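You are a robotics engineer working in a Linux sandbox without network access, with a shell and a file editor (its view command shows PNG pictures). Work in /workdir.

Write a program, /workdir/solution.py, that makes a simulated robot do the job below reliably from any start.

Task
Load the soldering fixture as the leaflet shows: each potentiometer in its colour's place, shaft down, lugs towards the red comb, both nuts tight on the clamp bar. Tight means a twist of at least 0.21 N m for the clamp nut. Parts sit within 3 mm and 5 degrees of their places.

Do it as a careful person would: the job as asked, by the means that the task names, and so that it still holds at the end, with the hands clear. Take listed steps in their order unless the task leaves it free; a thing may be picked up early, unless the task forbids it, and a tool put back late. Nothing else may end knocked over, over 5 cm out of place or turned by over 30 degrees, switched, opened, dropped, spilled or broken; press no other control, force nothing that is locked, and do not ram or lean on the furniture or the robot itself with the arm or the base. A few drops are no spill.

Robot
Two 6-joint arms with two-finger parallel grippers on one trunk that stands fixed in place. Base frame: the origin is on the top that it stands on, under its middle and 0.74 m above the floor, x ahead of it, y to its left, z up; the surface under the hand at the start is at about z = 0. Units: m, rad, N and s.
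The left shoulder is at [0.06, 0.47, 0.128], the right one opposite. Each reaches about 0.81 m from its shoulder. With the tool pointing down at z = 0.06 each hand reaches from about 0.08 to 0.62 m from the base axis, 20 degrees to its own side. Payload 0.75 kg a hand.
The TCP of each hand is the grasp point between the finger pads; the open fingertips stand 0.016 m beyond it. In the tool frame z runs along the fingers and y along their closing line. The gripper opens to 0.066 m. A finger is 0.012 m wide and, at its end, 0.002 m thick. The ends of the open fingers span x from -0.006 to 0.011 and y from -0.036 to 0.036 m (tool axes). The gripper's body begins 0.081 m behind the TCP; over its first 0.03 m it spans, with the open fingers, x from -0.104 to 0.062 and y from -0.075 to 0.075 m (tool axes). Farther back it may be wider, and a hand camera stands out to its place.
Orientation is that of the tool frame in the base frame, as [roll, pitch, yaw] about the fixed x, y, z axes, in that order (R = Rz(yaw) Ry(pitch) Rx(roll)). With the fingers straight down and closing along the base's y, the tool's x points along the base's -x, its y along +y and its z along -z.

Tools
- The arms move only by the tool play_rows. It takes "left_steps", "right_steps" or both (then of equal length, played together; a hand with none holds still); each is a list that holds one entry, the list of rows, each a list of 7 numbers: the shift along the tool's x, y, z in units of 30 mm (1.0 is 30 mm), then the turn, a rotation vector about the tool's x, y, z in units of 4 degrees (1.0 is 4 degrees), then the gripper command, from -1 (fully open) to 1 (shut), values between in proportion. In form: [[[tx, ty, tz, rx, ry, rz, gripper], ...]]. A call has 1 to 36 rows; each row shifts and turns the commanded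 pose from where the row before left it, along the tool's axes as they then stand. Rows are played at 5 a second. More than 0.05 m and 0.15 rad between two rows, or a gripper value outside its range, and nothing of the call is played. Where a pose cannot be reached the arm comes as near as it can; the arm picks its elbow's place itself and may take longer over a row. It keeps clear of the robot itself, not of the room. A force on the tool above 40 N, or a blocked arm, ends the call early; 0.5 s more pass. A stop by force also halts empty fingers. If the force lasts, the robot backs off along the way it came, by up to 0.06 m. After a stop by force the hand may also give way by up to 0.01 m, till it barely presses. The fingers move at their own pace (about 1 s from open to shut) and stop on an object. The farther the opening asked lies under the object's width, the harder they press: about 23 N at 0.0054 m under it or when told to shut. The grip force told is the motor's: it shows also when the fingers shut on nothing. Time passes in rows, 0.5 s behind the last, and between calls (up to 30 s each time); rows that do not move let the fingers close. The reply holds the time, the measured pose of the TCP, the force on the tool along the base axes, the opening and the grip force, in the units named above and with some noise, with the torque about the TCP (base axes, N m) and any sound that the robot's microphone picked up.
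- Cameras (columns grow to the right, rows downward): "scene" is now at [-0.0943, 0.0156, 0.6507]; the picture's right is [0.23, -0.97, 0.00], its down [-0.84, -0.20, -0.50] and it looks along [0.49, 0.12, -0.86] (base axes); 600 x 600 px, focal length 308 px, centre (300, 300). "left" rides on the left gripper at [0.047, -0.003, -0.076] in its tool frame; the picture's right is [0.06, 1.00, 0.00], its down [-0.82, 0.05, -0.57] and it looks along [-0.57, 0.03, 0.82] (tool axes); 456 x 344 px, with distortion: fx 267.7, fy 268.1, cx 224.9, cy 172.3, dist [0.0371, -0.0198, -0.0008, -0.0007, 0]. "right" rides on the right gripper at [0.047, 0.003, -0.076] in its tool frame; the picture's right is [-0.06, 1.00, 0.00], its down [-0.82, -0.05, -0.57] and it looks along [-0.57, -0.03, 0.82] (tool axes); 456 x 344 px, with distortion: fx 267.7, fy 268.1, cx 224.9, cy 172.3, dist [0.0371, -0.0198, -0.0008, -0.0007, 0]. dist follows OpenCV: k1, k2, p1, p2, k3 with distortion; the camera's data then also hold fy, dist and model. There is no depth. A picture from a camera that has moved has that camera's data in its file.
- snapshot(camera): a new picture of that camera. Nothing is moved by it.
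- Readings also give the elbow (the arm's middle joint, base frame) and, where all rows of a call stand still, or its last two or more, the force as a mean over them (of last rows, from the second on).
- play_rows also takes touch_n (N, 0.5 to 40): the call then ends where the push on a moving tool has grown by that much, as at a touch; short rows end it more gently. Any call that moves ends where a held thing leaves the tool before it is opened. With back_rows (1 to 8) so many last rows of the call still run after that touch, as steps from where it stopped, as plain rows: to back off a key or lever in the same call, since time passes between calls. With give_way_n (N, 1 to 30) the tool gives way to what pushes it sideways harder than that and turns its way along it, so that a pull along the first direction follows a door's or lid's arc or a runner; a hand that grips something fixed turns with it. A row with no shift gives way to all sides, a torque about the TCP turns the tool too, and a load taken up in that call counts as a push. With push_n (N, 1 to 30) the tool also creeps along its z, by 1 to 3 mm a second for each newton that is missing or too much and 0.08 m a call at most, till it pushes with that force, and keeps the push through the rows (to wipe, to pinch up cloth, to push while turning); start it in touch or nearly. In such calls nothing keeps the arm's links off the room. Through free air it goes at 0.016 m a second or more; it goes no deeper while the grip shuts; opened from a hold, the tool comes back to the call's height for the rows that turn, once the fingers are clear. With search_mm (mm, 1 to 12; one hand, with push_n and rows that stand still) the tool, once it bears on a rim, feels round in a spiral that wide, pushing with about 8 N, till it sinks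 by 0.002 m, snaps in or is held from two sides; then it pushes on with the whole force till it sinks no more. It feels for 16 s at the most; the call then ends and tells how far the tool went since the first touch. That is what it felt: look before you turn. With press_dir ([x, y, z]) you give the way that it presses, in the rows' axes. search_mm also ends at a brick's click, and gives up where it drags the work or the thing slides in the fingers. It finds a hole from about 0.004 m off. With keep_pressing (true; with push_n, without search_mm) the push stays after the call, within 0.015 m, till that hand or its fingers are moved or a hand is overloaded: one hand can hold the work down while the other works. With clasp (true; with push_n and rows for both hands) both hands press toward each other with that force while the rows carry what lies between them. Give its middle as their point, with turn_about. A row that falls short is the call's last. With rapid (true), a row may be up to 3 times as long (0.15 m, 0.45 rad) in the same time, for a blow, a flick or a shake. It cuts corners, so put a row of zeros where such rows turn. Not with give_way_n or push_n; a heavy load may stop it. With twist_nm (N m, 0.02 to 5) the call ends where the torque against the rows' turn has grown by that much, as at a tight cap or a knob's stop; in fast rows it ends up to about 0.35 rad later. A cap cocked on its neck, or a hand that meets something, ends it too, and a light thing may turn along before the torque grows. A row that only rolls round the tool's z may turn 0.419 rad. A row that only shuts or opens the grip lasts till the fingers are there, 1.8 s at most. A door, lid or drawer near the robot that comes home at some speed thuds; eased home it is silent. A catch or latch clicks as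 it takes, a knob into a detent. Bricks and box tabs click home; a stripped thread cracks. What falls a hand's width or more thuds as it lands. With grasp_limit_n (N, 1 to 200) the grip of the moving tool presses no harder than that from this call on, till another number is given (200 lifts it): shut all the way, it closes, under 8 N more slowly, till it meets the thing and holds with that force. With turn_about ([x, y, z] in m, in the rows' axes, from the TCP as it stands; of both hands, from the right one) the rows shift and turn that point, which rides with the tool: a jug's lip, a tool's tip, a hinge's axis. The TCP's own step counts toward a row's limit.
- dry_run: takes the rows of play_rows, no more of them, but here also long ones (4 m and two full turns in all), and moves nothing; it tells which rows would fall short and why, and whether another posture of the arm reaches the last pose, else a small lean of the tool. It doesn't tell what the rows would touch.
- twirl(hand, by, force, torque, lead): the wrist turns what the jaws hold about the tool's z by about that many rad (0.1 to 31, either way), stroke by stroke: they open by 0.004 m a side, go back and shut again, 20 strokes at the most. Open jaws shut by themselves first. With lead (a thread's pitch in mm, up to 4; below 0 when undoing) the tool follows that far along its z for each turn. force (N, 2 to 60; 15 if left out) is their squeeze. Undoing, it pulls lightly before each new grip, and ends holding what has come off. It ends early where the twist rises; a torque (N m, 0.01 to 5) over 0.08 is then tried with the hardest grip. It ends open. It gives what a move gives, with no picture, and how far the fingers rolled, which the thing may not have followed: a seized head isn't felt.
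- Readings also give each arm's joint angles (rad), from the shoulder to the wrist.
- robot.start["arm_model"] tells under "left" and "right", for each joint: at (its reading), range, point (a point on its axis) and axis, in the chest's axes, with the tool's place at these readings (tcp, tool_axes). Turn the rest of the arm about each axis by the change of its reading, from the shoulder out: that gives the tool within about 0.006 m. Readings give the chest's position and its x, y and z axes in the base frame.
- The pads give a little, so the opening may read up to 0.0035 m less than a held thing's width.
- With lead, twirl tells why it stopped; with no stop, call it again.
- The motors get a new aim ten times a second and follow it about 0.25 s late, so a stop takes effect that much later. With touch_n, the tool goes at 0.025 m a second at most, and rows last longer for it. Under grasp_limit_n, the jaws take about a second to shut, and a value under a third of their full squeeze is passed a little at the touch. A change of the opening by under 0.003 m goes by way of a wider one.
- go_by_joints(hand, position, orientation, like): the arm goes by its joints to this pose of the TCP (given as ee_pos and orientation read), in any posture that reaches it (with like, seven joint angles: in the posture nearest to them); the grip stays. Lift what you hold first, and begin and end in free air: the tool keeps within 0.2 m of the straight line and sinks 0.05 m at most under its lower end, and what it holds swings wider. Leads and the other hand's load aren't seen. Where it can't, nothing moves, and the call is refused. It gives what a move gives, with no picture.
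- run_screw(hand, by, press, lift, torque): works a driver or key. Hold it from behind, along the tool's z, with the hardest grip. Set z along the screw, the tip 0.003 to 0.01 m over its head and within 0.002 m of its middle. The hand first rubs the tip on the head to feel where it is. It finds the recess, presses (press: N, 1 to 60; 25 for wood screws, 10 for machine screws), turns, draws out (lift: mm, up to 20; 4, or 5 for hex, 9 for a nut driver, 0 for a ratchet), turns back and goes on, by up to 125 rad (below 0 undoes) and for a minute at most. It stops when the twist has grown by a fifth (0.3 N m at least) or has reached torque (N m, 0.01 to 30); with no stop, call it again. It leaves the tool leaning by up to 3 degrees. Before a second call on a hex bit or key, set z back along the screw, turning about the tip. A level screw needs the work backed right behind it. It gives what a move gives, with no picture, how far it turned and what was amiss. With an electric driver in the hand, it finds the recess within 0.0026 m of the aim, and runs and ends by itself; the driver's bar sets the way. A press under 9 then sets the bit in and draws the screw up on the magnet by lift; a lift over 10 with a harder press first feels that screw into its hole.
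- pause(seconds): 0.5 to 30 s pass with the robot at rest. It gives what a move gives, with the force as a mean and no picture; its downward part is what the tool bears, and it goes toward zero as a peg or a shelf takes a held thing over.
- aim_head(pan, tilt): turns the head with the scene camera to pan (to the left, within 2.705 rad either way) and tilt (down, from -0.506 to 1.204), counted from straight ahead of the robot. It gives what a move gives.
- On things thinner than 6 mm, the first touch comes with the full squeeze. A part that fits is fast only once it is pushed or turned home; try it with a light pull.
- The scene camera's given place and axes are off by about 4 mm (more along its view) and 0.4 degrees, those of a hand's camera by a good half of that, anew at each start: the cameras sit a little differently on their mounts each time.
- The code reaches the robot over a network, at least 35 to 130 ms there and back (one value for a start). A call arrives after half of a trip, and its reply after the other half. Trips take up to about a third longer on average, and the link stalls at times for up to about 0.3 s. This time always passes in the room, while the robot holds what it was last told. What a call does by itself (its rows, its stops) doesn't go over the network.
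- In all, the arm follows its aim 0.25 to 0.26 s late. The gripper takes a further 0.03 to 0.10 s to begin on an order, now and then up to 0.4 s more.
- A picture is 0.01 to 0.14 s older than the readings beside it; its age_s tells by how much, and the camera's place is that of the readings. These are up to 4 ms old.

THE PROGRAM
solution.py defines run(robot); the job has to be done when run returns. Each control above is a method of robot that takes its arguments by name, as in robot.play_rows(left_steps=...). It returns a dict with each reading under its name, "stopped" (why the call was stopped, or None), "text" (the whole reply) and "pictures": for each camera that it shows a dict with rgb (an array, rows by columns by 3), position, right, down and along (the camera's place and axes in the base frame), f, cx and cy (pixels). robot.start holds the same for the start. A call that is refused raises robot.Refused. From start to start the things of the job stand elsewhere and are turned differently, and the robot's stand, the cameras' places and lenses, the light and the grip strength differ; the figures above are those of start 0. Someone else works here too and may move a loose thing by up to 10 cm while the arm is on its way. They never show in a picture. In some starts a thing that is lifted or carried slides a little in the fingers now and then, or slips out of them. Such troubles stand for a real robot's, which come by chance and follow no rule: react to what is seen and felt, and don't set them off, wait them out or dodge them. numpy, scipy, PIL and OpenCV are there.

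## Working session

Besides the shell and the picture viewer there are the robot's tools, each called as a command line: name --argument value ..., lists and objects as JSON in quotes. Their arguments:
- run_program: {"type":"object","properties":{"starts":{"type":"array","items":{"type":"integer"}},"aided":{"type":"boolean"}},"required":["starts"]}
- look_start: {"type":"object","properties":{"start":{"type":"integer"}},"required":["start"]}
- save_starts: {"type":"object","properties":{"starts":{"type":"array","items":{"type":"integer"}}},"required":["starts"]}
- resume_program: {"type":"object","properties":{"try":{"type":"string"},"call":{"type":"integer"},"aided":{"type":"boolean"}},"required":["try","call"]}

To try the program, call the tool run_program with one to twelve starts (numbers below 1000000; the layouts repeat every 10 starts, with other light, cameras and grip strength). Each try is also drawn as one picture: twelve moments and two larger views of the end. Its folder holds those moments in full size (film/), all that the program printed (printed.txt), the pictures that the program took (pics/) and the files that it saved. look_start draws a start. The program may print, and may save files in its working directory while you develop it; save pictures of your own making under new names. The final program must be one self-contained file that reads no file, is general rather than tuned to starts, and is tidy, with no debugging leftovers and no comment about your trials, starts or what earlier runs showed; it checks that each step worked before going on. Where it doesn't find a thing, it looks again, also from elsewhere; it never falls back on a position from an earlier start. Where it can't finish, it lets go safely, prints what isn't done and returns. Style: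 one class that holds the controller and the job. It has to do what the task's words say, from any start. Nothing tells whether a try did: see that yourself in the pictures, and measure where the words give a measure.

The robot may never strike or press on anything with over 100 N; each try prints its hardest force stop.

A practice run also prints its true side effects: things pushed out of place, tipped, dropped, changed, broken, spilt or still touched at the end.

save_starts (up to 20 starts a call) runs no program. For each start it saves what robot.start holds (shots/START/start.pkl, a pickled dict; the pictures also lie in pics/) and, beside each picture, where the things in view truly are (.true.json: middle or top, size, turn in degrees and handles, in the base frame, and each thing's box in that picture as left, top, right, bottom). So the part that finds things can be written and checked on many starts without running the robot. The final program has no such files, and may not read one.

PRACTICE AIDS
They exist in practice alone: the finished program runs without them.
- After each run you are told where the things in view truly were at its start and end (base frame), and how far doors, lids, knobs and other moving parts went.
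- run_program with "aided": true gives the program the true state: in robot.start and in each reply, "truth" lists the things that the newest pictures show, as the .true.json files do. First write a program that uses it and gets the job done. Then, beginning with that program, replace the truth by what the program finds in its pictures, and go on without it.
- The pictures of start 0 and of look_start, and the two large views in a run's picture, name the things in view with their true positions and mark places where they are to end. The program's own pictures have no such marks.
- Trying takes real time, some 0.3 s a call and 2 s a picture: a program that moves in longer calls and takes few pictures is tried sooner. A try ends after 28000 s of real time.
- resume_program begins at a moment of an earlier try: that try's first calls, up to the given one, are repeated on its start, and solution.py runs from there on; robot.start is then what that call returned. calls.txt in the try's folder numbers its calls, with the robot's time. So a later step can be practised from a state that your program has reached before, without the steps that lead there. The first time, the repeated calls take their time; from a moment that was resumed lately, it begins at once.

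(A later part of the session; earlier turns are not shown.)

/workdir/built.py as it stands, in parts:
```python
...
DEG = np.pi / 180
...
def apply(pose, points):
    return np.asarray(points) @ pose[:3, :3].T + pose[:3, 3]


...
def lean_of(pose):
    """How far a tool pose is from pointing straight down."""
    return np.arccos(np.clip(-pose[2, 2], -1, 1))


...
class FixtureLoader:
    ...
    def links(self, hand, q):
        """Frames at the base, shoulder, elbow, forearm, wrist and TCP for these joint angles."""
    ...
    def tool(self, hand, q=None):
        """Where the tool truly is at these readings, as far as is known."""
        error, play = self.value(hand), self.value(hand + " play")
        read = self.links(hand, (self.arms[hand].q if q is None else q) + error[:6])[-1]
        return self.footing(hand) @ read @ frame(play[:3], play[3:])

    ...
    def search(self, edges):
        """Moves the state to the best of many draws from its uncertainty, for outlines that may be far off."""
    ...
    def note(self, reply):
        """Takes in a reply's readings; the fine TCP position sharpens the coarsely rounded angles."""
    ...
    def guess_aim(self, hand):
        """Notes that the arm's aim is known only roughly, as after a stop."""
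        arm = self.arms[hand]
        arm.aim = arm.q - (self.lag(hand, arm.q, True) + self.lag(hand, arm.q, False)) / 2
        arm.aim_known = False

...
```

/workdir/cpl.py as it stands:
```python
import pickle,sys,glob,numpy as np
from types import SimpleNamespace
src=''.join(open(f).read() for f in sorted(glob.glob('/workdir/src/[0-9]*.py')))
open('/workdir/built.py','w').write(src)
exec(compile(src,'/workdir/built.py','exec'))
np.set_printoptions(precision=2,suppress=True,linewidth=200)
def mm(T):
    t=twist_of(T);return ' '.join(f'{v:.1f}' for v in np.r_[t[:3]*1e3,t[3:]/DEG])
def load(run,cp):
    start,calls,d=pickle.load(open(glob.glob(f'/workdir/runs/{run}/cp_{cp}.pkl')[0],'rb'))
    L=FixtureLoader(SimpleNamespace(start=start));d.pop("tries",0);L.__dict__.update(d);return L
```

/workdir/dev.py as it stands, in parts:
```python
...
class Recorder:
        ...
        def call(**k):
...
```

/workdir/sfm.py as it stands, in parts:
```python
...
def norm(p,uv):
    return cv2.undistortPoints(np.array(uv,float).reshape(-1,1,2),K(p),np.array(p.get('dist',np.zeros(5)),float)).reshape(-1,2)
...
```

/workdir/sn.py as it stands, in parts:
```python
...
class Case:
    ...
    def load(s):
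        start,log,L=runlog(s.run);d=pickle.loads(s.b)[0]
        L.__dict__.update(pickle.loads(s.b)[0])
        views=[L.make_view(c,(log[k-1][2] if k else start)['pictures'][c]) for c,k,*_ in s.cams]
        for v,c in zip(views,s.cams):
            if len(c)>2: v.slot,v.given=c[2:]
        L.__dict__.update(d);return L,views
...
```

```bash
cd /workdir; cat > oor.py <<'E'
import pickle,sys,glob,re,numpy as np
np.set_printoptions(precision=2,suppress=True,linewidth=200)
for run in sys.argv[1:]:
    start,log=pickle.load(open(f'runs/{run}/log.pkl','rb'))
    for i,(n,k,r) in enumerate(log):
        t=r.get('text','')
        if 'out of reach' in t:
            ls=[l for l in t.splitlines() if not l.startswith(('left_','right_','chest','head','left joints','right joints','t:'))]
            print(run,i+1,len(k.get('left_steps',k.get('right_steps'))[0]),' | '.join(ls)[:330],np.array(r['left_joint angles']),np.array(r['left_ee_pos']))
E
python oor.py 025_start21 025_start22 024_start12 024_start19
```

```text
025_start21 235 31 left hand out of reach, approached as far as the arm can: row 31 (row 31: the arm would meet the robot's body; short by 0.01 m and 0.0 rad) [ 0.57 -0.44  0.    2.51  0.12  1.31 -2.56] [0.17 0.37 0.09]
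025_start21 298 31 left hand out of reach, approached as far as the arm can: row 31 (row 31: the arm would meet the robot's body; short by 0.01 m and 0.0 rad) [ 0.58 -0.44  0.    2.51  0.12  1.31 -2.55] [0.17 0.37 0.09]
025_start21 315 26 left hand out of reach, approached as far as the arm can: row 26 (row 26: the arm would meet the robot's body; short by 0.009 m and 0.0 rad) [ 0.57 -0.44  0.    2.51  0.12  1.31 -2.55] [0.17 0.37 0.09]
025_start21 323 30 left hand out of reach, approached as far as the arm can: row 28 (row 28: the arm would meet the robot's body; short by 0.004 m and 0.0 rad) [ 0.43 -0.25  0.    2.4   0.19  1.48 -2.72] [0.17 0.38 0.1 ]
025_start21 329 10 left hand out of reach, approached as far as the arm can: row 10 (row 10: the arm would meet the robot's body; short by 0.003 m and 0.0 rad) [ 0.48 -0.44  0.    2.48  0.1   1.34  0.51] [0.18 0.39 0.1 ]
025_start21 337 36 left hand out of reach, approached as far as the arm can: row 36 (row 36: the arm would meet the robot's body; short by 0.01 m and 0.0 rad) [ 0.57 -0.44  0.    2.51  0.12  1.3  -2.56] [0.17 0.37 0.09]
025_start21 345 35 left hand out of reach, approached as far as the arm can: row 26 (row 26: the arm would meet the robot's body; short by 0.001 m and 0.122 rad) [ 0.41 -0.22  0.    2.41  0.18  1.44 -1.6 ] [0.18 0.38 0.09]
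025_start21 361 31 left hand out of reach, approached as far as the arm can: row 31 (row 31: the arm would meet the robot's body; short by 0.01 m and 0.0 rad) [ 0.58 -0.44  0.    2.51  0.13  1.3  -2.55] [0.17 0.37 0.09]
025_start22 370 28 left hand out of reach, approached as far as the arm can: row 27 (row 27: the arm would meet the robot's body; short by 0.004 m and 0.0 rad) [ 2.12 -0.07  0.    2.39 -0.35  1.54  2.84] [0.05 0.32 0.09]
025_start22 669 1 left hand out of reach, approached as far as the arm can: row 1 (row 1: the arm can't take that pose from this posture; short by 0.0 m and 0.052 rad) [ 1.1   0.68  0.    1.04  0.01  1.4  -2.1 ] [ 0.3  -0.01  0.08]
025_start22 744 1 left hand out of reach, approached as far as the arm can: row 1 (row 1: the arm can't take that pose from this posture; short by 0.0 m and 0.07 rad) [ 1.13  0.72  0.    0.96 -0.    1.47  1.94] [ 0.29 -0.02  0.08]
024_start12 378 9 left hand out of reach, approached as far as the arm can: row 8 (row 8: joint 5 at its end (1 is at the shoulder); short by 0.006 m and 0.0 rad) [ 1.38  0.89  0.    0.81  0.05  2.19 -0.14] [0.13 0.04 0.08]
024_start12 380 5 left hand out of reach, approached as far as the arm can: row 2 (row 2: joint 5 at its end (1 is at the shoulder); short by 0.006 m and 0.0 rad) [ 1.38  0.88  0.    0.81  0.06  2.19 -0.14] [0.13 0.04 0.09]
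024_start12 382 4 left hand out of reach, approached as far as the arm can: row 2 (row 2: joint 5 at its end (1 is at the shoulder); short by 0.005 m and 0.0 rad) [ 1.38  0.87  0.    0.81  0.06  2.19 -0.14] [0.13 0.04 0.09]
024_start12 384 4 left hand out of reach, approached as far as the arm can: row 3 (row 3: joint 5 at its end (1 is at the shoulder); short by 0.007 m and 0.0 rad) [ 1.38  0.84  0.    0.83  0.06  2.19 -0.14] [0.13 0.05 0.1 ]
024_start12 386 1 left hand out of reach, approached as far as the arm can: row 1 (row 1: joint 5 at its end (1 is at the shoulder); short by 0.005 m and 0.0 rad) [ 1.38  0.84  0.    0.84  0.06  2.19 -0.14] [0.13 0.05 0.1 ]
024_start19 359 34 left hand out of reach, approached as far as the arm can: row 34 (row 34: the arm would meet the robot's body; short by 0.01 m and 0.0 rad) [ 0.27 -0.17  0.    2.48 -0.48  1.45  2.61] [0.21 0.52 0.08]
024_start19 365 21 left hand out of reach, approached as far as the arm can: row 20 (row 20: the arm would meet the robot's body; short by 0.009 m and 0.07 rad) [ 0.27 -0.2   0.    2.48 -0.45  1.44  2.5 ] [0.21 0.52 0.09]
```

```bash
cd /workdir; grep -vE "glide|route|grip |settled" runs/025_start23/printed.txt | grep -nE "plan blue|identify|trouble|release|SURVEY" | cut -c1-260 | head -50
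```

```text
13:[5 7s] SURVEY {'plate': [296.0, 133.0, 0.0], 'leaflet': [473.0, 144.0, -1.0], 'rack': [286.0, 409.0, 0.0], 'nest': [191.0, -87.0, -0.0], 'comb': [286.0, -241.0, -0.0], 'clamp': [127.0, -172.0, -0.0], 'green 1': [550.0, 414.0, 0.0], 'green 2': [350.0, 520.0,
31:[26 54s] identify blue 6 True 281.58 296.69 5.84 -0.46 -0.99 -147.77
36:[38 85s] release blue 6 0.00 0.00 0.53 0.00 0.17 -0.20
43:[57 122s] release nest 0.00 0.00 0.75 -0.53 -1.09 -0.06
51:[86 170s] release nest 0.63 -0.86 -0.30 0.07 -0.28 -0.08
59:[102 200s] release comb 0.00 0.00 -0.63 0.02 0.21 0.10
67:[131 245s] release comb 0.01 0.56 -1.13 0.15 -0.14 0.13
78:[139 260s] identify green 3 True 341.90 299.83 0.35 -0.15 0.24 -17.45
85:[154 288s] release green 3 -0.61 -1.14 0.50 -0.29 -0.07 0.15
95:[161 298s] identify green 4 True 301.36 353.78 5.24 4.17 -4.44 98.59
105:[185 341s] release green 4 -0.31 0.43 0.33 0.12 0.02 0.06
116:[192 354s] identify green 2 True 349.89 521.88 0.16 0.03 0.29 77.12
126:trouble: the green potentiometer for place 4 does not go down to its seat
136:[230 421s] SURVEY {'plate': [296.0, 133.0, 0.0], 'leaflet': [473.0, 144.0, -1.0], 'rack': [286.0, 409.0, 0.0], 'clamp': [128.0, -172.0, 0.0], 'green 1': [550.0, 414.0, 0.0], 'blue 5': [385.0, 217.0, 0.0], 'blue 6': [447.0, 482.0, 0.0], 'blue 7': [125.0, 30
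145:[234 434s] identify green 1 True 547.65 415.52 0.18 0.02 0.14 23.44
152:[253 467s] release green 1 0.34 0.08 1.22 -0.12 0.09 -0.15
163:[260 477s] identify green 11 True 61.94 158.36 0.15 -0.34 0.24 -134.45
170:[273 501s] release green 11 0.36 0.19 0.99 0.03 0.26 -0.00
175:trouble: a potentiometer was not where it had been seen
179:[282 514s] SURVEY {'plate': [296.0, 133.0, 0.0], 'leaflet': [473.0, 144.0, -1.0], 'rack': [287.0, 409.0, 0.0], 'clamp': [128.0, -172.0, 0.0], 'blue 5': [385.0, 217.0, 0.0], 'blue 6': [447.0, 482.0, 0.0], 'blue 7': [125.0, 309.0, 0.0], 'nut 9': [396.0, -52.
188:[286 522s] identify blue 6 True 447.89 480.61 0.05 0.02 0.04 179.75
189:[286 522s] plan blue 6 447.89 480.61 0.05 0.02 0.04 179.75 left grasp -0.13 0.00 42.24 -179.32 0.00 15.69 seat 0.8
195:[303 554s] release blue 6 -0.22 -0.22 -0.54 0.17 -0.21 0.18
206:[310 563s] identify blue 5 True 385.01 219.23 0.12 -0.14 0.21 -108.58
207:[310 563s] plan blue 5 385.01 219.23 0.12 -0.14 0.21 -108.58 left grasp 2.60 0.00 42.00 0.00 180.00 0.00 seat 2.1
213:[326 590s] release blue 5 -0.13 -0.39 0.41 0.09 0.05 -0.04
224:[333 603s] identify blue 12 True 66.03 49.52 32.72 -119.54 -127.44 -8.26
225:[333 603s] plan blue 12 () False 3.2
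226:[333 603s] plan blue 12 ['nut 9'] False 3.4
227:[333 603s] plan blue 12 ['nut 9', 'clamp'] False 3.6
228:[333 603s] plan blue 12 ['nut 9', 'clamp', 'nut 10'] False 3.2
229:[333 603s] plan blue 12 ['nut 9', 'clamp', 'nut 10', 'blue 7'] False 3.8
230:trouble: no hand can bring the blue potentiometer for place 6 to its place
234:[337 628s] SURVEY {'plate': [296.0, 133.0, 0.0], 'leaflet': [473.0, 144.0, -1.0], 'rack': [286.0, 409.0, 0.0], 'clamp': [128.0, -172.0, 0.0], 'blue 7': [125.0, 309.0, 0.0], 'nut 9': [396.0, -52.0, 0.0], 'nut 10': [417.0, 293.0, 0.0], 'blue 12': [66.0, 50.0
243:[341 639s] identify blue 7 True 125.41 309.46 0.18 0.15 0.24 104.10
244:[341 639s] plan blue 7 125.41 309.46 0.18 0.15 0.24 104.10 left grasp -7.23 0.00 40.27 177.27 -0.00 31.26 seat 0.9
250:[360 676s] release blue 7 0.06 0.60 1.08 0.17 0.05 0.07
254:[363 680s] plan blue 12 () False 3.5
255:[363 680s] plan blue 12 ['nut 9'] False 3.2
256:[363 680s] plan blue 12 ['nut 9', 'clamp'] False 4.0
257:[363 680s] plan blue 12 ['nut 9', 'clamp', 'nut 10'] False 3.4
258:trouble: no hand can bring the blue potentiometer for place 8 to its place
262:[367 701s] SURVEY {'plate': [296.0, 133.0, 0.0], 'leaflet': [473.0, 144.0, -1.0], 'rack': [287.0, 409.0, 0.0], 'clamp': [128.0, -172.0, 0.0], 'nut 9': [396.0, -52.0, 0.0], 'nut 10': [417.0, 293.0, 0.0], 'blue 12': [66.0, 50.0, 33.0]}
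264:[367 701s] plan blue 12 () False 3.2
265:[367 701s] plan blue 12 ['nut 9'] False 3.1
266:[367 701s] plan blue 12 ['nut 9', 'clamp'] False 3.8
267:[367 701s] plan blue 12 ['nut 9', 'clamp', 'nut 10'] False 3.1
268:trouble: no hand can bring the blue potentiometer for place 8 to its place
272:[369 716s] SURVEY {'plate': [296.0, 133.0, 0.0], 'leaflet': [473.0, 144.0, -1.0], 'rack': [287.0, 409.0, 0.0], 'clamp': [128.0, -172.0, 0.0], 'nut 9': [396.0, -52.0, 0.0], 'nut 10': [417.0, 293.0, 0.0], 'blue 12': [66.0, 50.0, 33.0]}
274:[369 716s] plan blue 12 () False 3.1
```

```bash
cd /workdir; cat e_map.py | head -50; cat > t26.py <<'E'
from cpl import *
for run,calls in (('025_start21',(235,323,329,345)),('025_start22',(370,)),('024_start19',(359,365))):
    start,log=pickle.load(open(f'runs/{run}/log.pkl','rb'))
    cps=sorted(int(f.split('cp_')[1][:-4]) for f in glob.glob(f'runs/{run}/cp_*'))
    for c in calls:
        L=load(run,min(x for x in cps if x>=c));r=log[c-1][2];L.note(r);q=L.arms['left'].q
        foot=(*L.arms['left'].shoulder[:2],0.029)
        L.guess_aim('left')
        for nm,T in (('true',L.tool('left')),('read',L.links('left',q)[-1]),('aim',L.links('left',L.arms['left'].aim)[-1])):
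            print(run,c,nm,(np.linalg.norm(apply(T,L.KEEP_OFF[:,:3])-foot,axis=1)-L.KEEP_OFF[:,3])*1e3,mm(T))
E
python t26.py; python - <<'E'
import json,glob
for s in range(10):
    for f in sorted(glob.glob(f'/workdir/shots/{s}/pics/*scene*.true.json'))[:1]:
        T=json.load(open(f));T=T if isinstance(T,list) else T.get('things',T)
        print(s,[(t['name'][:5],[round(x*1e3) for x in t['centre']],t.get('tilt')) for t in T if ('potent' in t['name'] and 'rack' not in t['name'] or 'clamp nut' in t['name']) and (t.get('tilt') or 0)>3])
E
```

```text
RESUME=None
def experiment(L):
    L.note(L.robot.start);h='left';arm=L.arms[h];L.regain_aim(h)
    cur=L.links(h,arm.aim)[-1];out=[]
    rng=np.random.default_rng(1)
    def row(a,b):
        s=inverse(a)@b;return np.r_[s[:3,3]/.03,turn_of(s)/(4*DEG),-0.2].round(7).tolist()
    n=0
    while n<420:
        trunk=n%3==2
        lean=rng.choice([0,0,10,20,30,45])*DEG;dirn=rng.uniform(0,2*np.pi)
        R=frame(turn=lean*np.array([np.cos(dirn),np.sin(dirn),0]))@tool_down((0,0,0),rng.uniform(-np.pi,np.pi))
        z=rng.choice([0.025,0.045,0.07,0.12])
        if trunk:
            a=rng.uniform(0,1.7);u=np.array([np.cos(a),np.sin(a),0]);c=np.array([0,0,z]);rs=np.arange(.26,.04,-.008)
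        else:
            a=rng.uniform(-1.9,.7);u=np.array([np.cos(a),np.sin(a),0]);c=np.r_[arm.shoulder[:2],z];rs=np.arange(.30,.08,-.008)
        P=[shift(*(c+r*u))@R for r in rs];Q=[L.solve(h,p) for p in P]
        k=0
        while k<len(Q) and Q[k] is not None and np.all((L.POSTURES[:,0]-.1<Q[k])&(Q[k]<L.POSTURES[:,1]+.1)):k+=1
        if k<12: continue
        P,Q=P[:k],Q[:k]
        way=[L.links(h,arm.aim+(Q[0]-arm.aim)*s)[-1] for s in np.linspace(0,1,8)]+P[1:]
        try: r=L.robot._r.dry_run(left_steps=[[row(a,b) for a,b in zip(way,way[1:])]])
        except L.robot.Refused as e: print(e);n+=1;continue
        out.append((trunk,Q,r['text']));n+=1
    pickle.dump(out,open('map.pkl','wb'));print(out[0][2][:600])
025_start21 235 true [70.59 28.15 60.75 35.49] 165.4 371.4 89.3 178.4 -0.3 -23.8
025_start21 235 read [72.23 29.27 62.72 36.6 ] 168.8 372.8 88.5 -176.5 -5.1 23.1
025_start21 235 aim [76.44 33.27 66.72 40.74] 170.8 371.0 92.6 -177.1 -5.3 22.4
025_start21 323 true [78.41 39.75 78.42 39.7 ] 171.4 375.9 96.4 173.7 -0.2 -46.5
025_start21 323 read [79.73 41.31 80.69 40.63] 174.3 377.3 95.7 -171.7 -5.4 45.7
025_start21 323 aim [81.9  43.42 82.58 42.93] 176.0 376.4 97.1 -172.1 -5.2 45.1
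025_start21 329 true [35.81 71.48 77.59 37.77] 176.0 384.9 95.9 -0.3 -164.9 -0.2
025_start21 329 read [37.26 73.87 79.5  39.68] 179.7 385.9 95.3 4.9 -165.2 -2.8
025_start21 329 aim [39.52 76.37 81.66 42.3 ] 181.5 384.7 96.9 5.0 -165.7 -2.5
025_start21 345 true [76.75 33.42 80.24 36.88] 175.0 378.5 86.5 -135.2 -86.0 35.9
025_start21 345 read [78.16 36.21 82.85 38.52] 178.1 379.5 86.3 -131.3 -89.4 33.6
025_start21 345 aim [79.87 37.46 84.14 40.21] 179.0 378.7 87.8 -131.9 -89.8 33.0
025_start22 370 true [31.63 83.52 76.34 41.95] 46.6 318.2 86.2 -35.2 131.8 14.0
025_start22 370 read [31.02 82.06 75.23 40.65] 48.2 319.8 87.1 -39.4 130.0 12.7
025_start22 370 aim [31.83 82.57 75.73 41.27] 46.0 319.6 87.8 -39.6 130.6 11.9
024_start19 359 true [24.36 91.12 67.03 53.34] 213.5 528.5 87.8 -128.8 74.7 53.6
024_start19 359 read [18.01 83.09 61.86 44.37] 206.2 524.2 84.6 -132.1 73.2 52.9
024_start19 359 aim [19.63 85.3  63.1  46.74] 208.0 525.1 86.1 -132.3 72.9 51.4
024_start19 365 true [26.6  91.44 70.11 53.41] 214.7 523.7 89.5 -128.0 82.4 52.5
024_start19 365 read [19.89 83.42 64.47 44.43] 207.6 519.3 85.7 -131.5 81.0 51.4
024_start19 365 aim [21.89 85.88 66.21 46.94] 209.8 519.3 87.2 -131.7 80.8 50.0
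0 []
1 []
2 []
3 [('green', [308, 350, 20], 5)]
4 [('green', [344, 346, 16], 180)]
5 []
6 []
7 []
8 []
9 []
```

```bash
cd /workdir; ls runs/*/map.pkl; cat > t27.py <<'E'
from cpl import *
import re
f=glob.glob('runs/*/map.pkl')[0];out=pickle.load(open(f,'rb'))
L=load('025_start21',235)
from collections import Counter
C=Counter();rows=[]
for trunk,Q,text in out:
    m=re.findall(r'row (\d+): ([^;]*); short by ([\d.]+) m',text)
    m=[(int(a),b,float(c)) for a,b,c in m]
    if not m: C[trunk,'ok']+=1; k=len(Q)-1; why='ok'
    else:
        a,why,c=m[0];k=a-7;C[trunk,why]+=1
        if k<1: continue
    q=Q[k];T=L.links('left',q)[-1];foot=(*L.arms['left'].shoulder[:2],0.029)
    rows.append((trunk,why[:22],((np.linalg.norm(apply(T,L.KEEP_OFF[:,:3])-foot,axis=1)-L.KEEP_OFF[:,3])*1e3).min(),T[:3,3]*1e3,lean_of(T)/DEG,q))
print(C);print(out[0][2][:900])
for r in sorted([r for r in rows if not r[0] and r[1]!='ok'],key=lambda r:-r[2])[:25]: print(r[1],round(r[2]),r[3].round(),round(r[4]),r[5])
E
python t27.py
```

```text
runs/023_start0/map.pkl
Counter({(False, "the arm would meet the robot's body"): 256, (True, "the arm would meet the robot's body"): 130, (False, 'ok'): 24, (True, 'ok'): 10})
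left hand would fall short: row 28, 29, 30, 31, 32, 33, 34 (row 28: the arm would meet the robot's body; short by 0.008 m and 0.0 rad; no clear posture reaches the last pose from here)
the arm would meet the 35 [128. 261.  45.] 45 [-1.92 -0.07  2.59  0.87  1.09  1.65]
the arm would meet the 30 [ 63. 298.  25.] 30 [-2.13 -0.22  2.69  0.61  0.96 -1.15]
the arm would meet the 29 [235. 513.  25.] 30 [ 0.82 -0.25  2.72 -0.67  0.9   0.83]
the arm would meet the 29 [ 23. 327.  70.] 30 [-1.51 -0.2   2.46 -0.23  1.36  1.38]
the arm would meet the 28 [194. 408.  45.] 45 [-0.3   0.12  2.33 -0.1   1.47  2.17]
the arm would meet the 27 [193. 551.  70.] 20 [ 0.49 -0.26  2.46  0.04  1.29  1.13]
the arm would meet the 27 [ 30. 325.  45.] 45 [-1.63  0.12  2.33 -0.11  1.47 -1.18]
the arm would meet the 27 [172. 386. 120.] 45 [-1.96 -0.97  2.83  0.75  1.56 -1.5 ]
the arm would meet the 26 [243. 539.  25.] 45 [-0.31  0.05  2.56  0.74  1.13  2.02]
the arm would meet the 25 [200. 460.  70.] 45 [-0.24  0.03  2.34  0.12  1.55  1.35]
the arm would meet the 25 [183. 404.  70.] 30 [-0.6  -0.18  2.44  0.08  1.4  -0.79]
the arm would meet the 25 [152. 364.  70.] 30 [-0.76 -0.17  2.43 -0.07  1.4   2.63]
the arm would meet the 25 [218. 599.  45.] 30 [ 0.2  -0.41  2.75  0.74  0.78  0.2 ]
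the arm would meet the 24 [ 90. 333.  70.] 30 [-1.34 -0.17  2.43 -0.01  1.41  1.23]
the arm would meet the 24 [192. 553.  70.] 20 [ 0.39 -0.28  2.48  0.14  1.28  0.96]
the arm would meet the 22 [215. 484. 120.] 45 [-1.   -1.18  2.87  0.79  1.34 -0.72]
the arm would meet the 21 [164. 258.  45.] 30 [-1.23 -0.46  2.79  0.41  0.34  2.13]
the arm would meet the 21 [250. 422.  25.] 20 [-0.54 -0.39  2.76  0.5   0.64  0.32]
the arm would meet the 21 [195. 530.  70.] 30 [-0.04 -0.28  2.53  0.35  1.31  1.61]
the arm would meet the 20 [191. 538.  70.] 20 [ 0.56 -0.29  2.48 -0.06  1.29 -1.71]
the arm would meet the 20 [182. 554.  70.] 20 [ 0.7  -0.29  2.49 -0.07  1.29  2.06]
the arm would meet the 20 [193. 535.  70.] 20 [ 0.69 -0.33  2.52 -0.18  1.27  2.59]
the arm would meet the 20 [ 45. 363. 120.] 30 [-0.92 -0.67  2.61 -0.39  1.56  0.68]
the arm would meet the 19 [200. 462.  70.] 10 [ 0.16 -0.55  2.64 -0.16  1.15  0.76]
the arm would meet the 18 [221. 529.  45.] 10 [ 0.15 -0.44  2.67  0.22  0.9  -1.16]
```

```bash
cd /workdir; cat > t28.py <<'E'
from cpl import *
import re
from scipy.optimize import least_squares
out=pickle.load(open('runs/023_start0/map.pkl','rb'));L=load('025_start21',235);sh=L.arms['left'].shoulder
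B=[];OK=[]
for trunk,Q,text in out:
    if trunk: continue
    m=re.findall(r'row (\d+): ([^;]*); short by ([\d.]+) m and ([\d.]+)',text)
    if not m: OK.append(Q[-1]);continue
    k=int(m[0][0])-7;c=float(m[0][2])
    if k<1 or k>=len(Q): continue
    s=min(c/0.008,1);B.append(Q[k]+(Q[k-1]-Q[k])*s)
extra=[[ 0.57,-0.44,2.51,0.12,1.31,-2.56],[0.43,-0.25,2.4,0.19,1.48,-2.72],[0.48,-0.44,2.48,0.1,1.34,0.51],[0.41,-0.22,2.41,0.18,1.44,-1.6],[2.12,-0.07,2.39,-0.35,1.54,2.84],[0.27,-0.17,2.48,-0.48,1.45,2.61]]
B=np.array(B+[np.array(e)*[-1,1,1,-1,1,-1] for e in extra]);print(len(B),len(OK))
LK=np.array([L.links('left',q) for q in B]);LK[:,:,:3,3]-=[sh[0],sh[1],0]
pickle.dump((B,LK),open('tmp/map2.pkl','wb'))
T=LK[:,-1];W=LK[:,4]
for nm,P in (('tcp',T[:,:3,3]),('wrist',W[:,:3,3]),('mid',(T[:,:3,3]+W[:,:3,3])/2)):
    im=np.full((400,400,3),255,np.uint8)
    for p,t in zip(P,T):
        l=lean_of(t)/DEG;cv2.circle(im,(int(np.hypot(*p[:2])*1000),int(399-p[2]*1000)),2,(int(255-l*5),0,int(l*5)),-1)
    cv2.imwrite(f'tmp/{nm}.png',im)
cv2.imwrite('tmp.jpg',np.hstack([cv2.imread(f'tmp/{n}.png') for n in('tcp','mid','wrist')]))
def seg(P,a,b):
    d=b-a;t=np.clip(np.sum((P-a)*d,-1)/np.maximum(np.sum(d*d,-1),1e-9),0,1);return np.linalg.norm(P-a-t[...,None]*d,axis=-1)
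rng=np.random.default_rng(0)
def model(x,n,kind):
    pts=x[:4*n].reshape(n,4);pp=np.vstack([pts[:,:3],pts[:,:3]*(1,-1,1)]);r=np.r_[pts[:,3],pts[:,3]]
    P=np.einsum('bij,pj->bpi',T[:,:3,:3],pp)+T[:,None,:3,3];e=x[4*n:]
    if kind=='cap': d=seg(P,np.array([e[0],e[1],e[2]]),np.array([e[0],e[1],e[3]]))
    if kind=='two': d=np.minimum(np.linalg.norm(P-e[:3],axis=-1),np.linalg.norm(P-(e[4],e[5],e[3]),axis=-1)+e[6])
    return (d-r).min(1)
for kind,n in (('cap',2),('cap',3),('cap',4),('two',3)):
    best=None
    for k in range(12):
        x0=np.r_[np.c_[rng.normal(size=(n,2))*.03,-rng.random(n)*.15,.13+rng.random(n)*.03].ravel(),0,0,.03,.12,0,0,0]
        f=least_squares(lambda x:np.r_[model(x,n,kind)*1e3,(x-x0)*10],x0,loss='soft_l1',f_scale=3,max_nfev=60)
        if best is None or f.cost<best.cost: best=f
    r=model(best.x,n,kind)*1e3;print(kind,n,r.std().round(1),np.percentile(r,[0,5,50,95,100]).round(1),(best.x*1e3).round(),r[-6:])
E
python t28.py
```

```text
261 24
cap 2 8.0 [-24.2 -11.2  -0.2  13.4  36. ] [  -0.   37.  -20.  149.   -9.   14. -100.  191.   -0.    4.   15.   14.    0.    0.    0.] [10.8  21.06 20.46 17.55 12.14  3.81]
cap 3 7.4 [-19.2 -10.2  -0.1  14.9  23.5] [   0.   38.  -31.  150.   64.  -24.  -78.  118.  -86.   -0. -137.  166.    0.    4.   22.   22.    0.    0.    0.] [12.06 23.54 21.62 19.33 14.87  3.64]
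cap 4 7.0 [-21.1 -10.1  -0.3  12.4  21.2] [   0.   37.  -21.  148.   20.    1.  -91.  163.   -1.   39.  -62.  161.  -85.    5. -131.  164.    0.    4.   17.   17.    0.    0.    0.] [10.83 21.18 20.38 17.45 12.4   3.69]
two 3 6.7 [-16.4  -9.6   0.1  12.8  21.3] [  -2.   24.  -84.  165.   -0.  -38.  -22.  139.  -84.   -8. -126.  152.   10.    2.   23.   69.  -22.  -70.   75.] [ 9.05 19.4  18.78 16.82  3.94  1.42]
```

View /workdir/tmp.jpg

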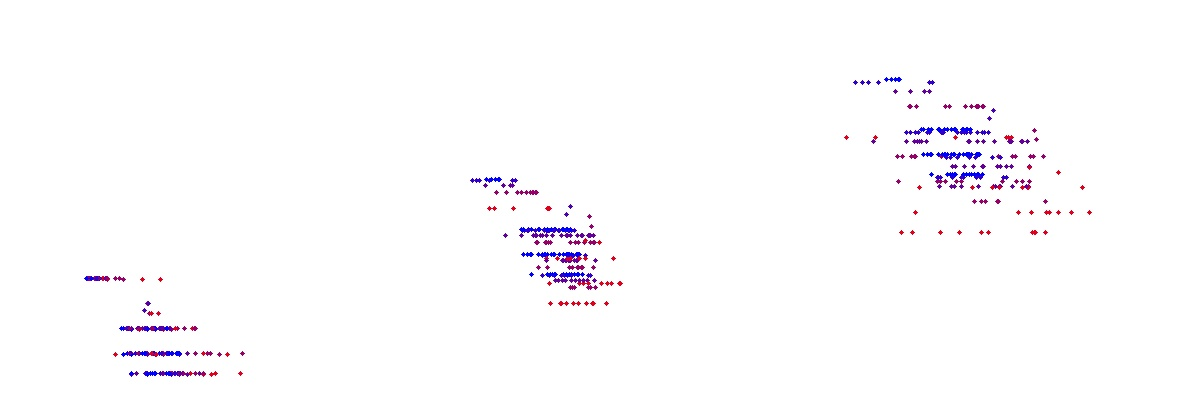

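```bash
cd /workdir; grep -nE "SURVEY" runs/025_start23/printed.txt | grep -oE "^[0-9]+:\[[0-9]+ [0-9]+s\]|'blue [0-9]+': \[[^]]*\]" | tr '\n' ' ' | cut -c1-900; echo; sed -n '/^\[19[0-9] .*identify green 2/,/^\[231 /p' runs/025_start23/printed.txt | cut -c1-230 | grep -vE "route|glide" | head -30; sed -n '/^\[27[4-9] /,/^\[282 /p' runs/025_start23/printed.txt | cut -c1-200 | head -12; echo; grep -B4 -A1 -E "out of reach" runs/025_start22/printed.txt | tail -13 | cut -c1-200
```

```text
17:[5 7s] 'blue 5': [385.0, 217.0, 0.0] 'blue 6': [283.0, 298.0, 0.0] 'blue 7': [125.0, 309.0, 0.0] 'blue 8': [132.0, 78.0, 0.0] 355:[230 421s] 'blue 5': [385.0, 217.0, 0.0] 'blue 6': [447.0, 482.0, 0.0] 'blue 7': [125.0, 309.0, 0.0] 'blue 8': [132.0, 78.0, 0.0] 450:[282 514s] 'blue 5': [385.0, 217.0, 0.0] 'blue 6': [447.0, 482.0, 0.0] 'blue 7': [125.0, 309.0, 0.0] 'blue 12': [61.0, 49.0, 0.0] 558:[337 628s] 'blue 7': [125.0, 309.0, 0.0] 'blue 12': [66.0, 50.0, 33.0] 614:[367 701s] 'blue 12': [66.0, 50.0, 33.0] 624:[369 716s] 'blue 12': [66.0, 50.0, 33.0] 634:[371 728s] 'blue 12': [66.0, 50.0, 33.0] 644:[373 740s] 'blue 12': [66.0, 50.0, 33.0] 654:[375 752s] 'blue 12': [66.0, 50.0, 33.0] 664:[377 764s] 'blue 12': [66.0, 50.0, 33.0] 674:[379 776s] 'blue 12': [66.0, 50.0, 33.0] 684:[381 788s] 'blue 12': [66.0, 50.0, 33.0] 694:[383 800s] 'blue 12': [66.0, 50.0, 33.0] 

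[192 354s] identify green 2 True 349.89 521.88 0.16 0.03 0.29 77.12
[192 354s] plan green 2 349.89 521.88 0.16 0.03 0.29 77.12 left grasp -4.99 0.00 41.34 179.32 -0.00 15.69 seat 0.7
[194 364s]   fit 71 ['left'] {'rack': 0.91, 'green 2': 0.8} dl 0.24 0.15 -0.17 0.00 -0.14 -0.07
[199 370s]  settled 0.34 0.26 0.39 0.12 1.25 0.18
[200 370s]   grip left 0 0.0154 33.3
[204 383s]   fit 72 ['left'] {'plate': 1.0, 'rack': 0.95, 'nest': 0.86, 'comb': 0.91, 'green 2': 0.97, 'green 3': 1.0, 'green 4': 1.0} dl 0.24 -0.20 0.29 -0.11 -0.05 0.01 | in hand -3.58 -0.00 -0.89 0.02 5.66 -0.04
[206 385s]   fit 73 ['left'] {'plate': 1.0, 'nest': 0.84, 'comb': 0.89, 'green 2': 0.99, 'green 3': 1.0, 'green 4': 0.96} dl 0.35 -0.24 -0.09 -0.04 -0.10 0.04 | in hand -0.57 0.01 -0.60 0.02 0.90 -0.06
[210 389s]  settled -0.51 -0.70 -0.63 0.22 0.24 0.06
[211 391s]  touched green 2 0.16 -0.23 2.54 0.34 -0.24 -0.12 z 31.6 push 8.1
[212 392s]  touched green 2 -0.21 -0.47 -0.55 0.19 -0.14 0.02 z 43.5 push -3.3
[214 393s]   fit 74 ['left'] {'plate': 1.0, 'nest': 0.84, 'comb': 0.79, 'green 2': 0.99, 'green 3': 1.0, 'green 4': 0.96} dl -0.07 0.14 0.33 -0.03 -0.03 -0.02 | in hand -0.05 0.00 -0.38 0.01 -0.02 0.00
[215 395s]  settled -0.16 -0.06 -0.48 -0.03 -0.11 0.07
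[216 396s]  touched green 2 0.32 0.04 2.00 0.05 -0.29 0.03 z 31.0 push 9.0
[217 398s]  touched green 2 6.73 3.41 17.64 1.16 -2.18 0.61 z 30.5 push 24.6
trouble: the green potentiometer for place 4 does not go down to its seat
[217 398s] CHECKPOINT recover 217
[221 409s]  touched green 2 1.18 -0.40 0.17 0.27 -0.21 -0.12 z 20.2 push 1.6
[222 410s]  touched green 2 0.50 -0.70 0.11 0.17 -0.06 -0.17 z 16.1 push 2.3
[223 411s]  touched green 2 0.37 0.57 -0.03 0.22 -0.00 0.24 z 12.0 push 1.9
[224 412s]  touched green 2 0.25 0.06 -0.08 0.15 0.09 0.20 z 7.9 push 1.8
[225 412s]  touched green 2 0.10 0.66 0.06 0.24 0.05 0.26 z 4.1 push 1.5
[226 413s]  touched green 2 0.08 0.53 0.73 0.25 0.06 0.27 z 0.7 push 1.6
[227 414s]   grip left 0.027 0.0274 0.0
[230 421s]   fit 75 ['scene'] {'plate': 0.97, 'rack': 0.99, 'nest': 0.82, 'comb': 0.9, 'clamp': 1.0, 'nut 9': 1.0, 'nut 10': 1.0}
[230 421s]   fit 76 ['scene'] {'clamp': 1.0}
[230 421s] SURVEY {'plate': [296.0, 133.0, 0.0], 'leaflet': [473.0, 144.0, -1.0], 'rack': [286.0, 409.0, 0.0], 'clamp': [128.0, -172.0, 0.0], 'green 1': [550.0, 414.0, 0.0], 'blue 5': [385.0, 217.0, 0.0], 'blue 6': [447.0, 482.0, 
[230 421s] CHECKPOINT advance 4 230
[274 502s]   grip left 0.027 0.0274 0.1
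[275 504s]   glide l 5  dq [-0.18 -5.38  2.56 -0.58 -1.57  0.48] miss mm [-0.25  0.04  1.88] F [-0.5, -0.9, -2.9]
[276 504s]   fit 98 ['left'] {'plate': 0.98, 'nest': 0.94, 'green 1': 1.0, 'green 11': 1.0} dl 0.13 0.26 -0.14 -0.01 0.02 0.00
[276 504s] SITS green 11 True 0.40 -0.62 0.06 -1.69 0.02 0.32
[276 504s] CHECKPOINT advance 6 276
[276 504s]   route left 0.018 2 [137.6   78.21  87.08] [-1.37  0.25  1.73  0.04  1.2  -1.43] 0.0
[277 507s]   glide l 6  dq [ 1.11 -0.06 -3.48 -1.85  5.82  4.73] miss mm [0.1  0.09 0.99] F [0.5, -4.6, 0.3]
[278 507s]   fit 99 ['left'] {'plate': 0.99, 'nest': 0.95, 'comb': 0.73, 'green 1': 0.78, 'nut 9': 0.74, 'green 11': 0.96} dl 0.08 0.31 0.26 0.10 -0.11 0.01
trouble: a potentiometer was not where it had been seen
[278 507s] CHECKPOINT recover 278
[280 510s]   route left 0.018 2 [330. 420. 280.] [-0.21 -0.24  1.66  0.04  1.75 -0.27] 0.1
[281 514s]   glide l 13  dq [-2.74  9.52 -7.47  4.91  1.71 -3.52] miss mm [ 2.25 -0.28 -0.5 ] F [0.7, -0.4, -2.9]

[646 1261s]   glide l 1  dq [ 0.05 -0.35 -2.5   2.13  5.   -0.91] miss mm [0.23 0.54 0.91] F [3.8, -7.2, 0.9]
[646 1261s]  settled -0.85 -0.01 -1.08 0.48 1.58 0.76
[647 1262s]   grip left 0 0.0273 32.9
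[668 1280s] STROKE True 0.04/27.3 0.05/27.3 0.00/27.3 0.01/27.3 0.03/27.3 0.00/27.3 0.05/27.3 0.05/27.3 0.07/27.3 0.07/26.9 0.05/26.9 0.06/26.9 0.06/26.9 0.02/26.9 0.12/26.9 0.14/26.9 0.19/26.9 0.32/2
trouble: the left arm stopped: out of reach
[669 1281s] CHECKPOINT recover 669
--
[739 1375s]   glide l 1  dq [-0.23 -1.98  1.4   2.21 -2.88 -2.81] miss mm [ 0.43 -0.17  0.66] F [0.4, 0.1, 0.8]
[739 1375s]  settled 0.18 -0.53 -0.85 -0.27 -0.79 -1.24
[740 1376s]   grip left 0 0.0281 33.2
[743 1378s] STROKE True 0.37/28.1 0.38/26.5 0.98/25.7
trouble: the left arm stopped: out of reach
[744 1380s] CHECKPOINT recover 744
```

```bash
cd /workdir; grep -B3 "identify blue 12" runs/025_start23/printed.txt | cut -c1-120; grep -B8 "identify blue 12" runs/025_start23/printed.txt | grep -oE "fit [0-9]+" | tr '\n' ' '; ls runs/025_start23/pics | head -5; ls runs/025_start23/pics | wc -l; python - <<'E'
import pickle,numpy as np
np.set_printoptions(precision=3,suppress=True,linewidth=200)
start,log=pickle.load(open('/workdir/runs/025_start22/log.pkl','rb'))
for c in (666,667,668,669,742,743,744):
    n,k,r=log[c-1];print(c,n,np.array(k.get('left_steps',[[0]])[0])[-1],len(k.get('left_steps',[[0]])[0]),r.get('left_joint angles'),r.get('left_wrist_torque'),r.get('left_opening'))
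E
```

```text
[333 603s]   fit 128 ['left', 'left'] {'blue 12': 0.71} dl -0.02 0.09 -0.01 0.01 0.01 0.03
[333 603s]   fit 129 ['left', 'left'] {'blue 12': 0.97} dl -0.04 0.09 -0.04 0.02 0.02 0.03
[333 603s]   fit 130 ['left', 'left'] {'blue 12': 0.98} dl -0.01 0.06 -0.08 0.01 0.03 0.02
[333 603s] identify blue 12 True 66.03 49.52 32.72 -119.54 -127.44 -8.26
fit 125 fit 126 fit 127 fit 128 fit 129 fit 130 000_left.json
000_left.png
000_right.json
000_right.png
000_scene.json
224
666 play_rows [ 0.     0.     0.    -0.    -0.     3.151  1.   ] 1 [1.105, 0.681, 0.0, 1.035, 0.01, 1.4, -1.676] [0.08, 0.17, 0.29] 0.0269
667 play_rows [ 0.     0.     0.    -0.    -0.     3.151  1.   ] 1 [1.105, 0.681, 0.0, 1.037, 0.01, 1.398, -1.888] [0.39, 0.09, 0.39] 0.0269
668 play_rows [0.    0.    0.    0.    0.    3.151 1.   ] 1 [1.103, 0.681, 0.0, 1.037, 0.01, 1.395, -2.096] [0.32, 0.14, 0.66] 0.0277
669 play_rows [ 0.     0.     0.     0.     0.     0.    -0.224] 1 [1.103, 0.681, 0.0, 1.037, 0.01, 1.395, -2.1] [0.06, 0.07, 0.02] 0.0406
742 play_rows [0.    0.    0.    0.    0.    3.151 1.   ] 1 [1.122, 0.724, 0.0, 0.958, -0.002, 1.468, 2.124] [-0.19, -0.11, 0.38] 0.0265
743 play_rows [0.    0.    0.    0.    0.    3.151 1.   ] 1 [1.127, 0.724, 0.0, 0.958, 0.0, 1.468, 1.943] [-0.06, 0.09, 0.98] 0.0257
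744 play_rows [ 0.     0.     0.     0.     0.     0.    -0.224] 1 [1.127, 0.724, 0.0, 0.958, -0.002, 1.468, 1.939] [0.06, 0.04, 0.01] 0.041
```

```bash
cd /workdir; cat > story.py <<'E'
import sys,re,ast,numpy as np
from scipy.spatial.transform import Rotation as R
for run in sys.argv[1:]:
    print('==',run);known={}
    for l in open(f'runs/{run}/printed.txt'):
        h=l.split(']')[0]+']'
        if 'SURVEY' in l:
            d=ast.literal_eval(l.split('SURVEY ')[1]);ch=[]
            for n,p in d.items():
                if known and (n not in known or np.hypot(*np.subtract(p,known[n])[:2])>12): ch.append(f"{n} {known.get(n,['new'])[:2]}->{p[:2]}")
                known[n]=p
            for n in list(known):
                if n not in d: ch.append(f'{n} gone {known.pop(n)[:2]}')
            if ch: print(h,'  ; '.join(ch).replace('.0',''))
        elif ' identify ' in l:
            w=l.split('identify ')[1].split();v=np.array(w[3:],float);t=np.degrees(np.arccos(R.from_rotvec(np.radians(v[3:])).as_matrix()[2,2]));n=' '.join(w[:2])
            if t>10 or w[2]=='False': print(h,'identify',n,w[2],v[:3].round(),'tilt',round(t))
            known[n]=v[:3].round().tolist()
        elif ' SITS ' in l and 'True' in l: known.pop(l.split('SITS ')[1].split(' True')[0],0)
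        elif ' plan ' in l and 'spot' in l:
            n=re.search(r'plan (\w+( \d+)?) -?\d+\.\d\d',l).group(1);known[n]=[round(float(x)) for x in l.split('spot ')[1].split()[:3]]
        elif l.startswith('trouble') or '!!' in l: print('   ',l.strip()[:130])
E
python story.py 025_start21 025_start22 025_start24 025_start25 025_start29 025_start30 | uniq | cut -c1-210
```

```text
== 025_start21
[5 7s] leaflet ['new']->[479, 185]  ; rack ['new']->[286, 454]  ; nest ['new']->[219, -45]  ; comb ['new']->[308, -160]  ; clamp ['new']->[246, -111]  ; green 1 ['new']->[414, 230]  ; green 2 ['new']->[191, 314
    trouble: the left arm stopped: out of reach
[307 543s] identify blue 8 False [147. 380.   0.] tilt 0
    trouble: a potentiometer was not where it had been seen
[312 557s] blue 11 ['new']->[147, 380]  ; blue 8 gone [147, 380]
    trouble: the left arm stopped: out of reach
[354 665s] identify blue 11 False [147. 380.   0.] tilt 0
    trouble: a potentiometer was not where it had been seen
[358 674s] blue 12 ['new']->[147, 380]  ; blue 11 gone [147, 380]
    trouble: the left arm stopped: out of reach
[370 708s] identify blue 12 False [147. 380.   0.] tilt 0
    trouble: a potentiometer was not where it had been seen
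== 025_start22
[3 4s] leaflet ['new']->[460, 130]  ; rack ['new']->[287, 404]  ; nest ['new']->[315, -263]  ; clamp ['new']->[349, -182]  ; green 1 ['new']->[443, 460]  ; green 2 ['new']->[338, 326]  ; green 3 ['new']->[198, 
    trouble: the nest part has been moved
[29 62s] nest [146, 26]->[284, -257]
    trouble: the nest part has been moved
[36 77s] comb ['new']->[341, -266]  ; nest gone [122, 26]
[37 77s] nest ['new']->[405, -126]
    trouble: a potentiometer was not where it had been seen
[206 401s] green 11 ['new']->[237, 489]  ; green 12 ['new']->[219, 468]  ; green 3 gone [198, 546]
[211 420s] identify green 11 True [227. 482.  32.] tilt 180
    trouble: no hand can bring the green potentiometer for place 7 to its place
[215 436s] green 12 gone [219, 468]
[233 476s] identify green 11 True [447. 462.   8.] tilt 90
[251 520s] identify green 11 True [111. 157.   8.] tilt 90
[347 694s] identify blue 8 False [ 88. 338.   0.] tilt 0
    trouble: a potentiometer was not where it had been seen
[351 704s] blue 14 ['new']->[88, 339]  ; blue 8 gone [88, 338]
[355 717s] identify blue 14 False [ 88. 339.   0.] tilt 0
    trouble: a potentiometer was not where it had been seen
[359 727s] blue 15 ['new']->[89, 339]  ; blue 14 gone [88, 339]
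[363 738s] identify blue 15 False [ 89. 339.   0.] tilt 0
    trouble: a potentiometer was not where it had been seen
[367 748s] blue 16 ['new']->[88, 339]  ; blue 15 gone [89, 339]
    trouble: the left arm stopped: out of reach
[379 781s] identify blue 16 False [ 88. 339.   0.] tilt 0
    trouble: a potentiometer was not where it had been seen
[384 796s] blue 17 ['new']->[88, 339]  ; blue 16 gone [88, 339]
[388 808s] identify blue 17 False [ 88. 339.   0.] tilt 0
    trouble: a potentiometer was not where it had been seen
[392 818s] blue 18 ['new']->[88, 339]  ; blue 17 gone [88, 339]
[396 830s] identify blue 18 False [ 88. 339.   0.] tilt 0
    trouble: a potentiometer was not where it had been seen
[400 840s] blue 19 ['new']->[88, 339]  ; blue 18 gone [88, 339]
    trouble: the left arm stopped: out of reach
[674 1292s] nut 9 gone [395, 19]  ; nut 10 gone [134, 50]
    trouble: the left arm stopped: out of reach
== 025_start24
[5 7s] leaflet ['new']->[541, 134]  ; rack ['new']->[284, 447]  ; nest ['new']->[340, -119]  ; comb ['new']->[307, -243]  ; clamp ['new']->[273, -65]  ; green 1 ['new']->[435, 491]  ; green 2 ['new']->[437, 227
[155 266s] identify green 3 False [343. 354.  32.] tilt 176
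    trouble: a potentiometer was not where it had been seen
[159 277s] green 11 ['new']->[352, 353]  ; green 3 gone [343, 354]
[221 383s] identify green 11 True [351. 353.  33.] tilt 166
[241 426s] identify green 11 True [472. 434.  32.] tilt 180
[261 471s] identify green 11 True [468. 396.   8.] tilt 90
    trouble: the fingers did not shut on the nut part
[530 937s] nut 9 gone [425, 98]  ; nut 10 gone [172, 201]
== 025_start25
[5 9s] leaflet ['new']->[523, 148]  ; rack ['new']->[329, 408]  ; nest ['new']->[313, -98]  ; comb ['new']->[351, -230]  ; clamp ['new']->[321, -142]  ; green 1 ['new']->[338, 521]  ; green 2 ['new']->[337, 304
[194 332s] identify blue 11 False [386.  30.   0.] tilt 0
    trouble: a potentiometer was not where it had been seen
[198 339s] blue 11 gone [386, 30]
== 025_start29
[3 4s] leaflet ['new']->[542, 149]  ; rack ['new']->[339, 415]  ; nest ['new']->[263, -77]  ; comb ['new']->[289, -252]  ; clamp ['new']->[249, -170]  ; green 1 ['new']->[560, 387]  ; green 2 ['new']->[408, 511
    trouble: the nest part has been moved
[29 56s] nest [146, 26]->[199, -117]
    trouble: the left arm has no clear way
[300 538s] identify blue 5 False [467. 271.   0.] tilt 0
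    trouble: a potentiometer was not where it had been seen
[304 546s] blue 11 ['new']->[468, 271]  ; blue 5 gone [467, 271]
== 025_start30
[5 7s] leaflet ['new']->[491, 137]  ; rack ['new']->[288, 409]  ; nest ['new']->[207, -102]  ; comb ['new']->[296, -274]  ; clamp ['new']->[226, -193]  ; green 1 ['new']->[392, 318]  ; green 2 ['new']->[385, 18
    trouble: the nut part has been moved
[434 750s] nut 12 ['new']->[448, 190]  ; nut 9 gone [378, 126]
```

```bash
cd /workdir; for x in "21 307" "22 347" "24 155" "25 194" "29 300"; do set -- $x; echo "-- $x"; grep -E "fit [0-9]+" runs/025_start$1/printed.txt | awk -F'[][ ]' -v c=$2 '$2>=c-3 && $2<=c' | cut -c1-170; done
```

```text
-- 21 307
[305 534s]   fit 117 ['left'] {'plate': 0.63, 'rack': 0.77, 'nest': 0.87, 'comb': 0.99} dl 0.25 -0.04 0.11 -0.14 0.14 -0.06
[307 543s]   fit 118 ['left'] {'rack': 1.0} dl 0.30 -0.29 -0.01 0.05 0.05 0.18
-- 22 347
[345 687s]   fit 147 ['left'] {'plate': 1.0, 'rack': 1.0} dl 1.05 0.69 0.78 -0.03 0.20 -0.12
[347 694s]   fit 148 ['left'] {'rack': 0.99} dl -0.17 -0.13 -0.12 -0.04 0.04 0.09
-- 24 155
[153 261s]   fit 52 ['left'] {'plate': 0.97, 'rack': 1.0, 'nest': 0.94, 'comb': 0.95, 'green 2': 0.89, 'blue 8': 0.77, 'nut 9': 0.88} dl 0.97 -0.02 0.36 -0.05 -0.03 -0.02
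[155 266s]   fit 53 ['left'] {'plate': 0.96, 'rack': 1.0, 'nest': 0.67, 'green 2': 1.0} dl 0.60 0.09 0.35 -0.01 0.02 -0.03
[155 266s]   fit 54 ['left', 'left'] {} dl 0.00 0.00 0.00 0.00 0.00 0.00
[155 266s]   fit 55 ['left', 'left'] {} dl 0.00 0.00 0.00 0.00 0.00 0.00
[155 266s]   fit 56 ['left', 'left'] {} dl 0.00 0.00 0.00 0.00 0.00 0.00
[155 266s]   fit 57 ['left', 'left'] {} dl 0.00 0.00 0.00 0.00 0.00 0.00
-- 25 194
[192 328s]   fit 72 ['left'] {'plate': 0.77, 'nest': 0.82, 'comb': 0.7, 'clamp': 0.99, 'green 3': 0.82} dl 0.32 -0.25 -0.07 0.09 0.01 -0.08
[194 332s]   fit 73 ['left'] {'plate': 0.85, 'nest': 0.89, 'clamp': 0.96, 'green 3': 1.0, 'nut 9': 0.98} dl 0.48 -0.21 0.16 -0.01 -0.14 -0.03
-- 29 300
[298 534s]   fit 117 ['left'] {'rack': 1.0, 'nut 10': 1.0} dl 0.20 -0.56 0.27 0.00 0.03 0.09
[300 538s]   fit 118 ['left'] {'plate': 0.88, 'rack': 0.88, 'green 2': 0.89, 'nut 10': 1.0} dl 0.41 0.27 -0.88 0.06 0.19 0.27
```

```bash
cd /workdir; cat > tile2.py <<'E'
import sys,cv2,numpy as np
# tile2.py cols run:call[:camera] ...  raw pictures by call number
import pickle,functools
@functools.lru_cache(1)
def lg(run): return pickle.load(open(f'runs/{run}/log.pkl','rb'))[1]
cols=int(sys.argv[1]);ims=[]
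for a in sys.argv[2:]:
    run,c=a.split(':');run=run.replace('_','_start');p=lg(run)[int(c)-1][2]['pictures'];p=next(iter(p.values()))
    im=cv2.resize((255*(p['rgb']/255)**0.7).astype(np.uint8)[...,::-1],(456,344),interpolation=cv2.INTER_AREA);cv2.putText(im,a,(5,15),0,0.5,(0,255,255),1);ims.append(im)
while len(ims)%cols: ims.append(ims[0]*0)
cv2.imwrite('tmp.jpg',np.vstack([np.hstack(ims[i:i+cols]) for i in range(0,len(ims),cols)]))
E
python tile2.py 4 025_21:305 025_21:307 025_22:345 025_22:347 025_24:153 025_24:155 025_25:192 025_25:194 025_29:298 025_29:300
```

```text
(no output)
```

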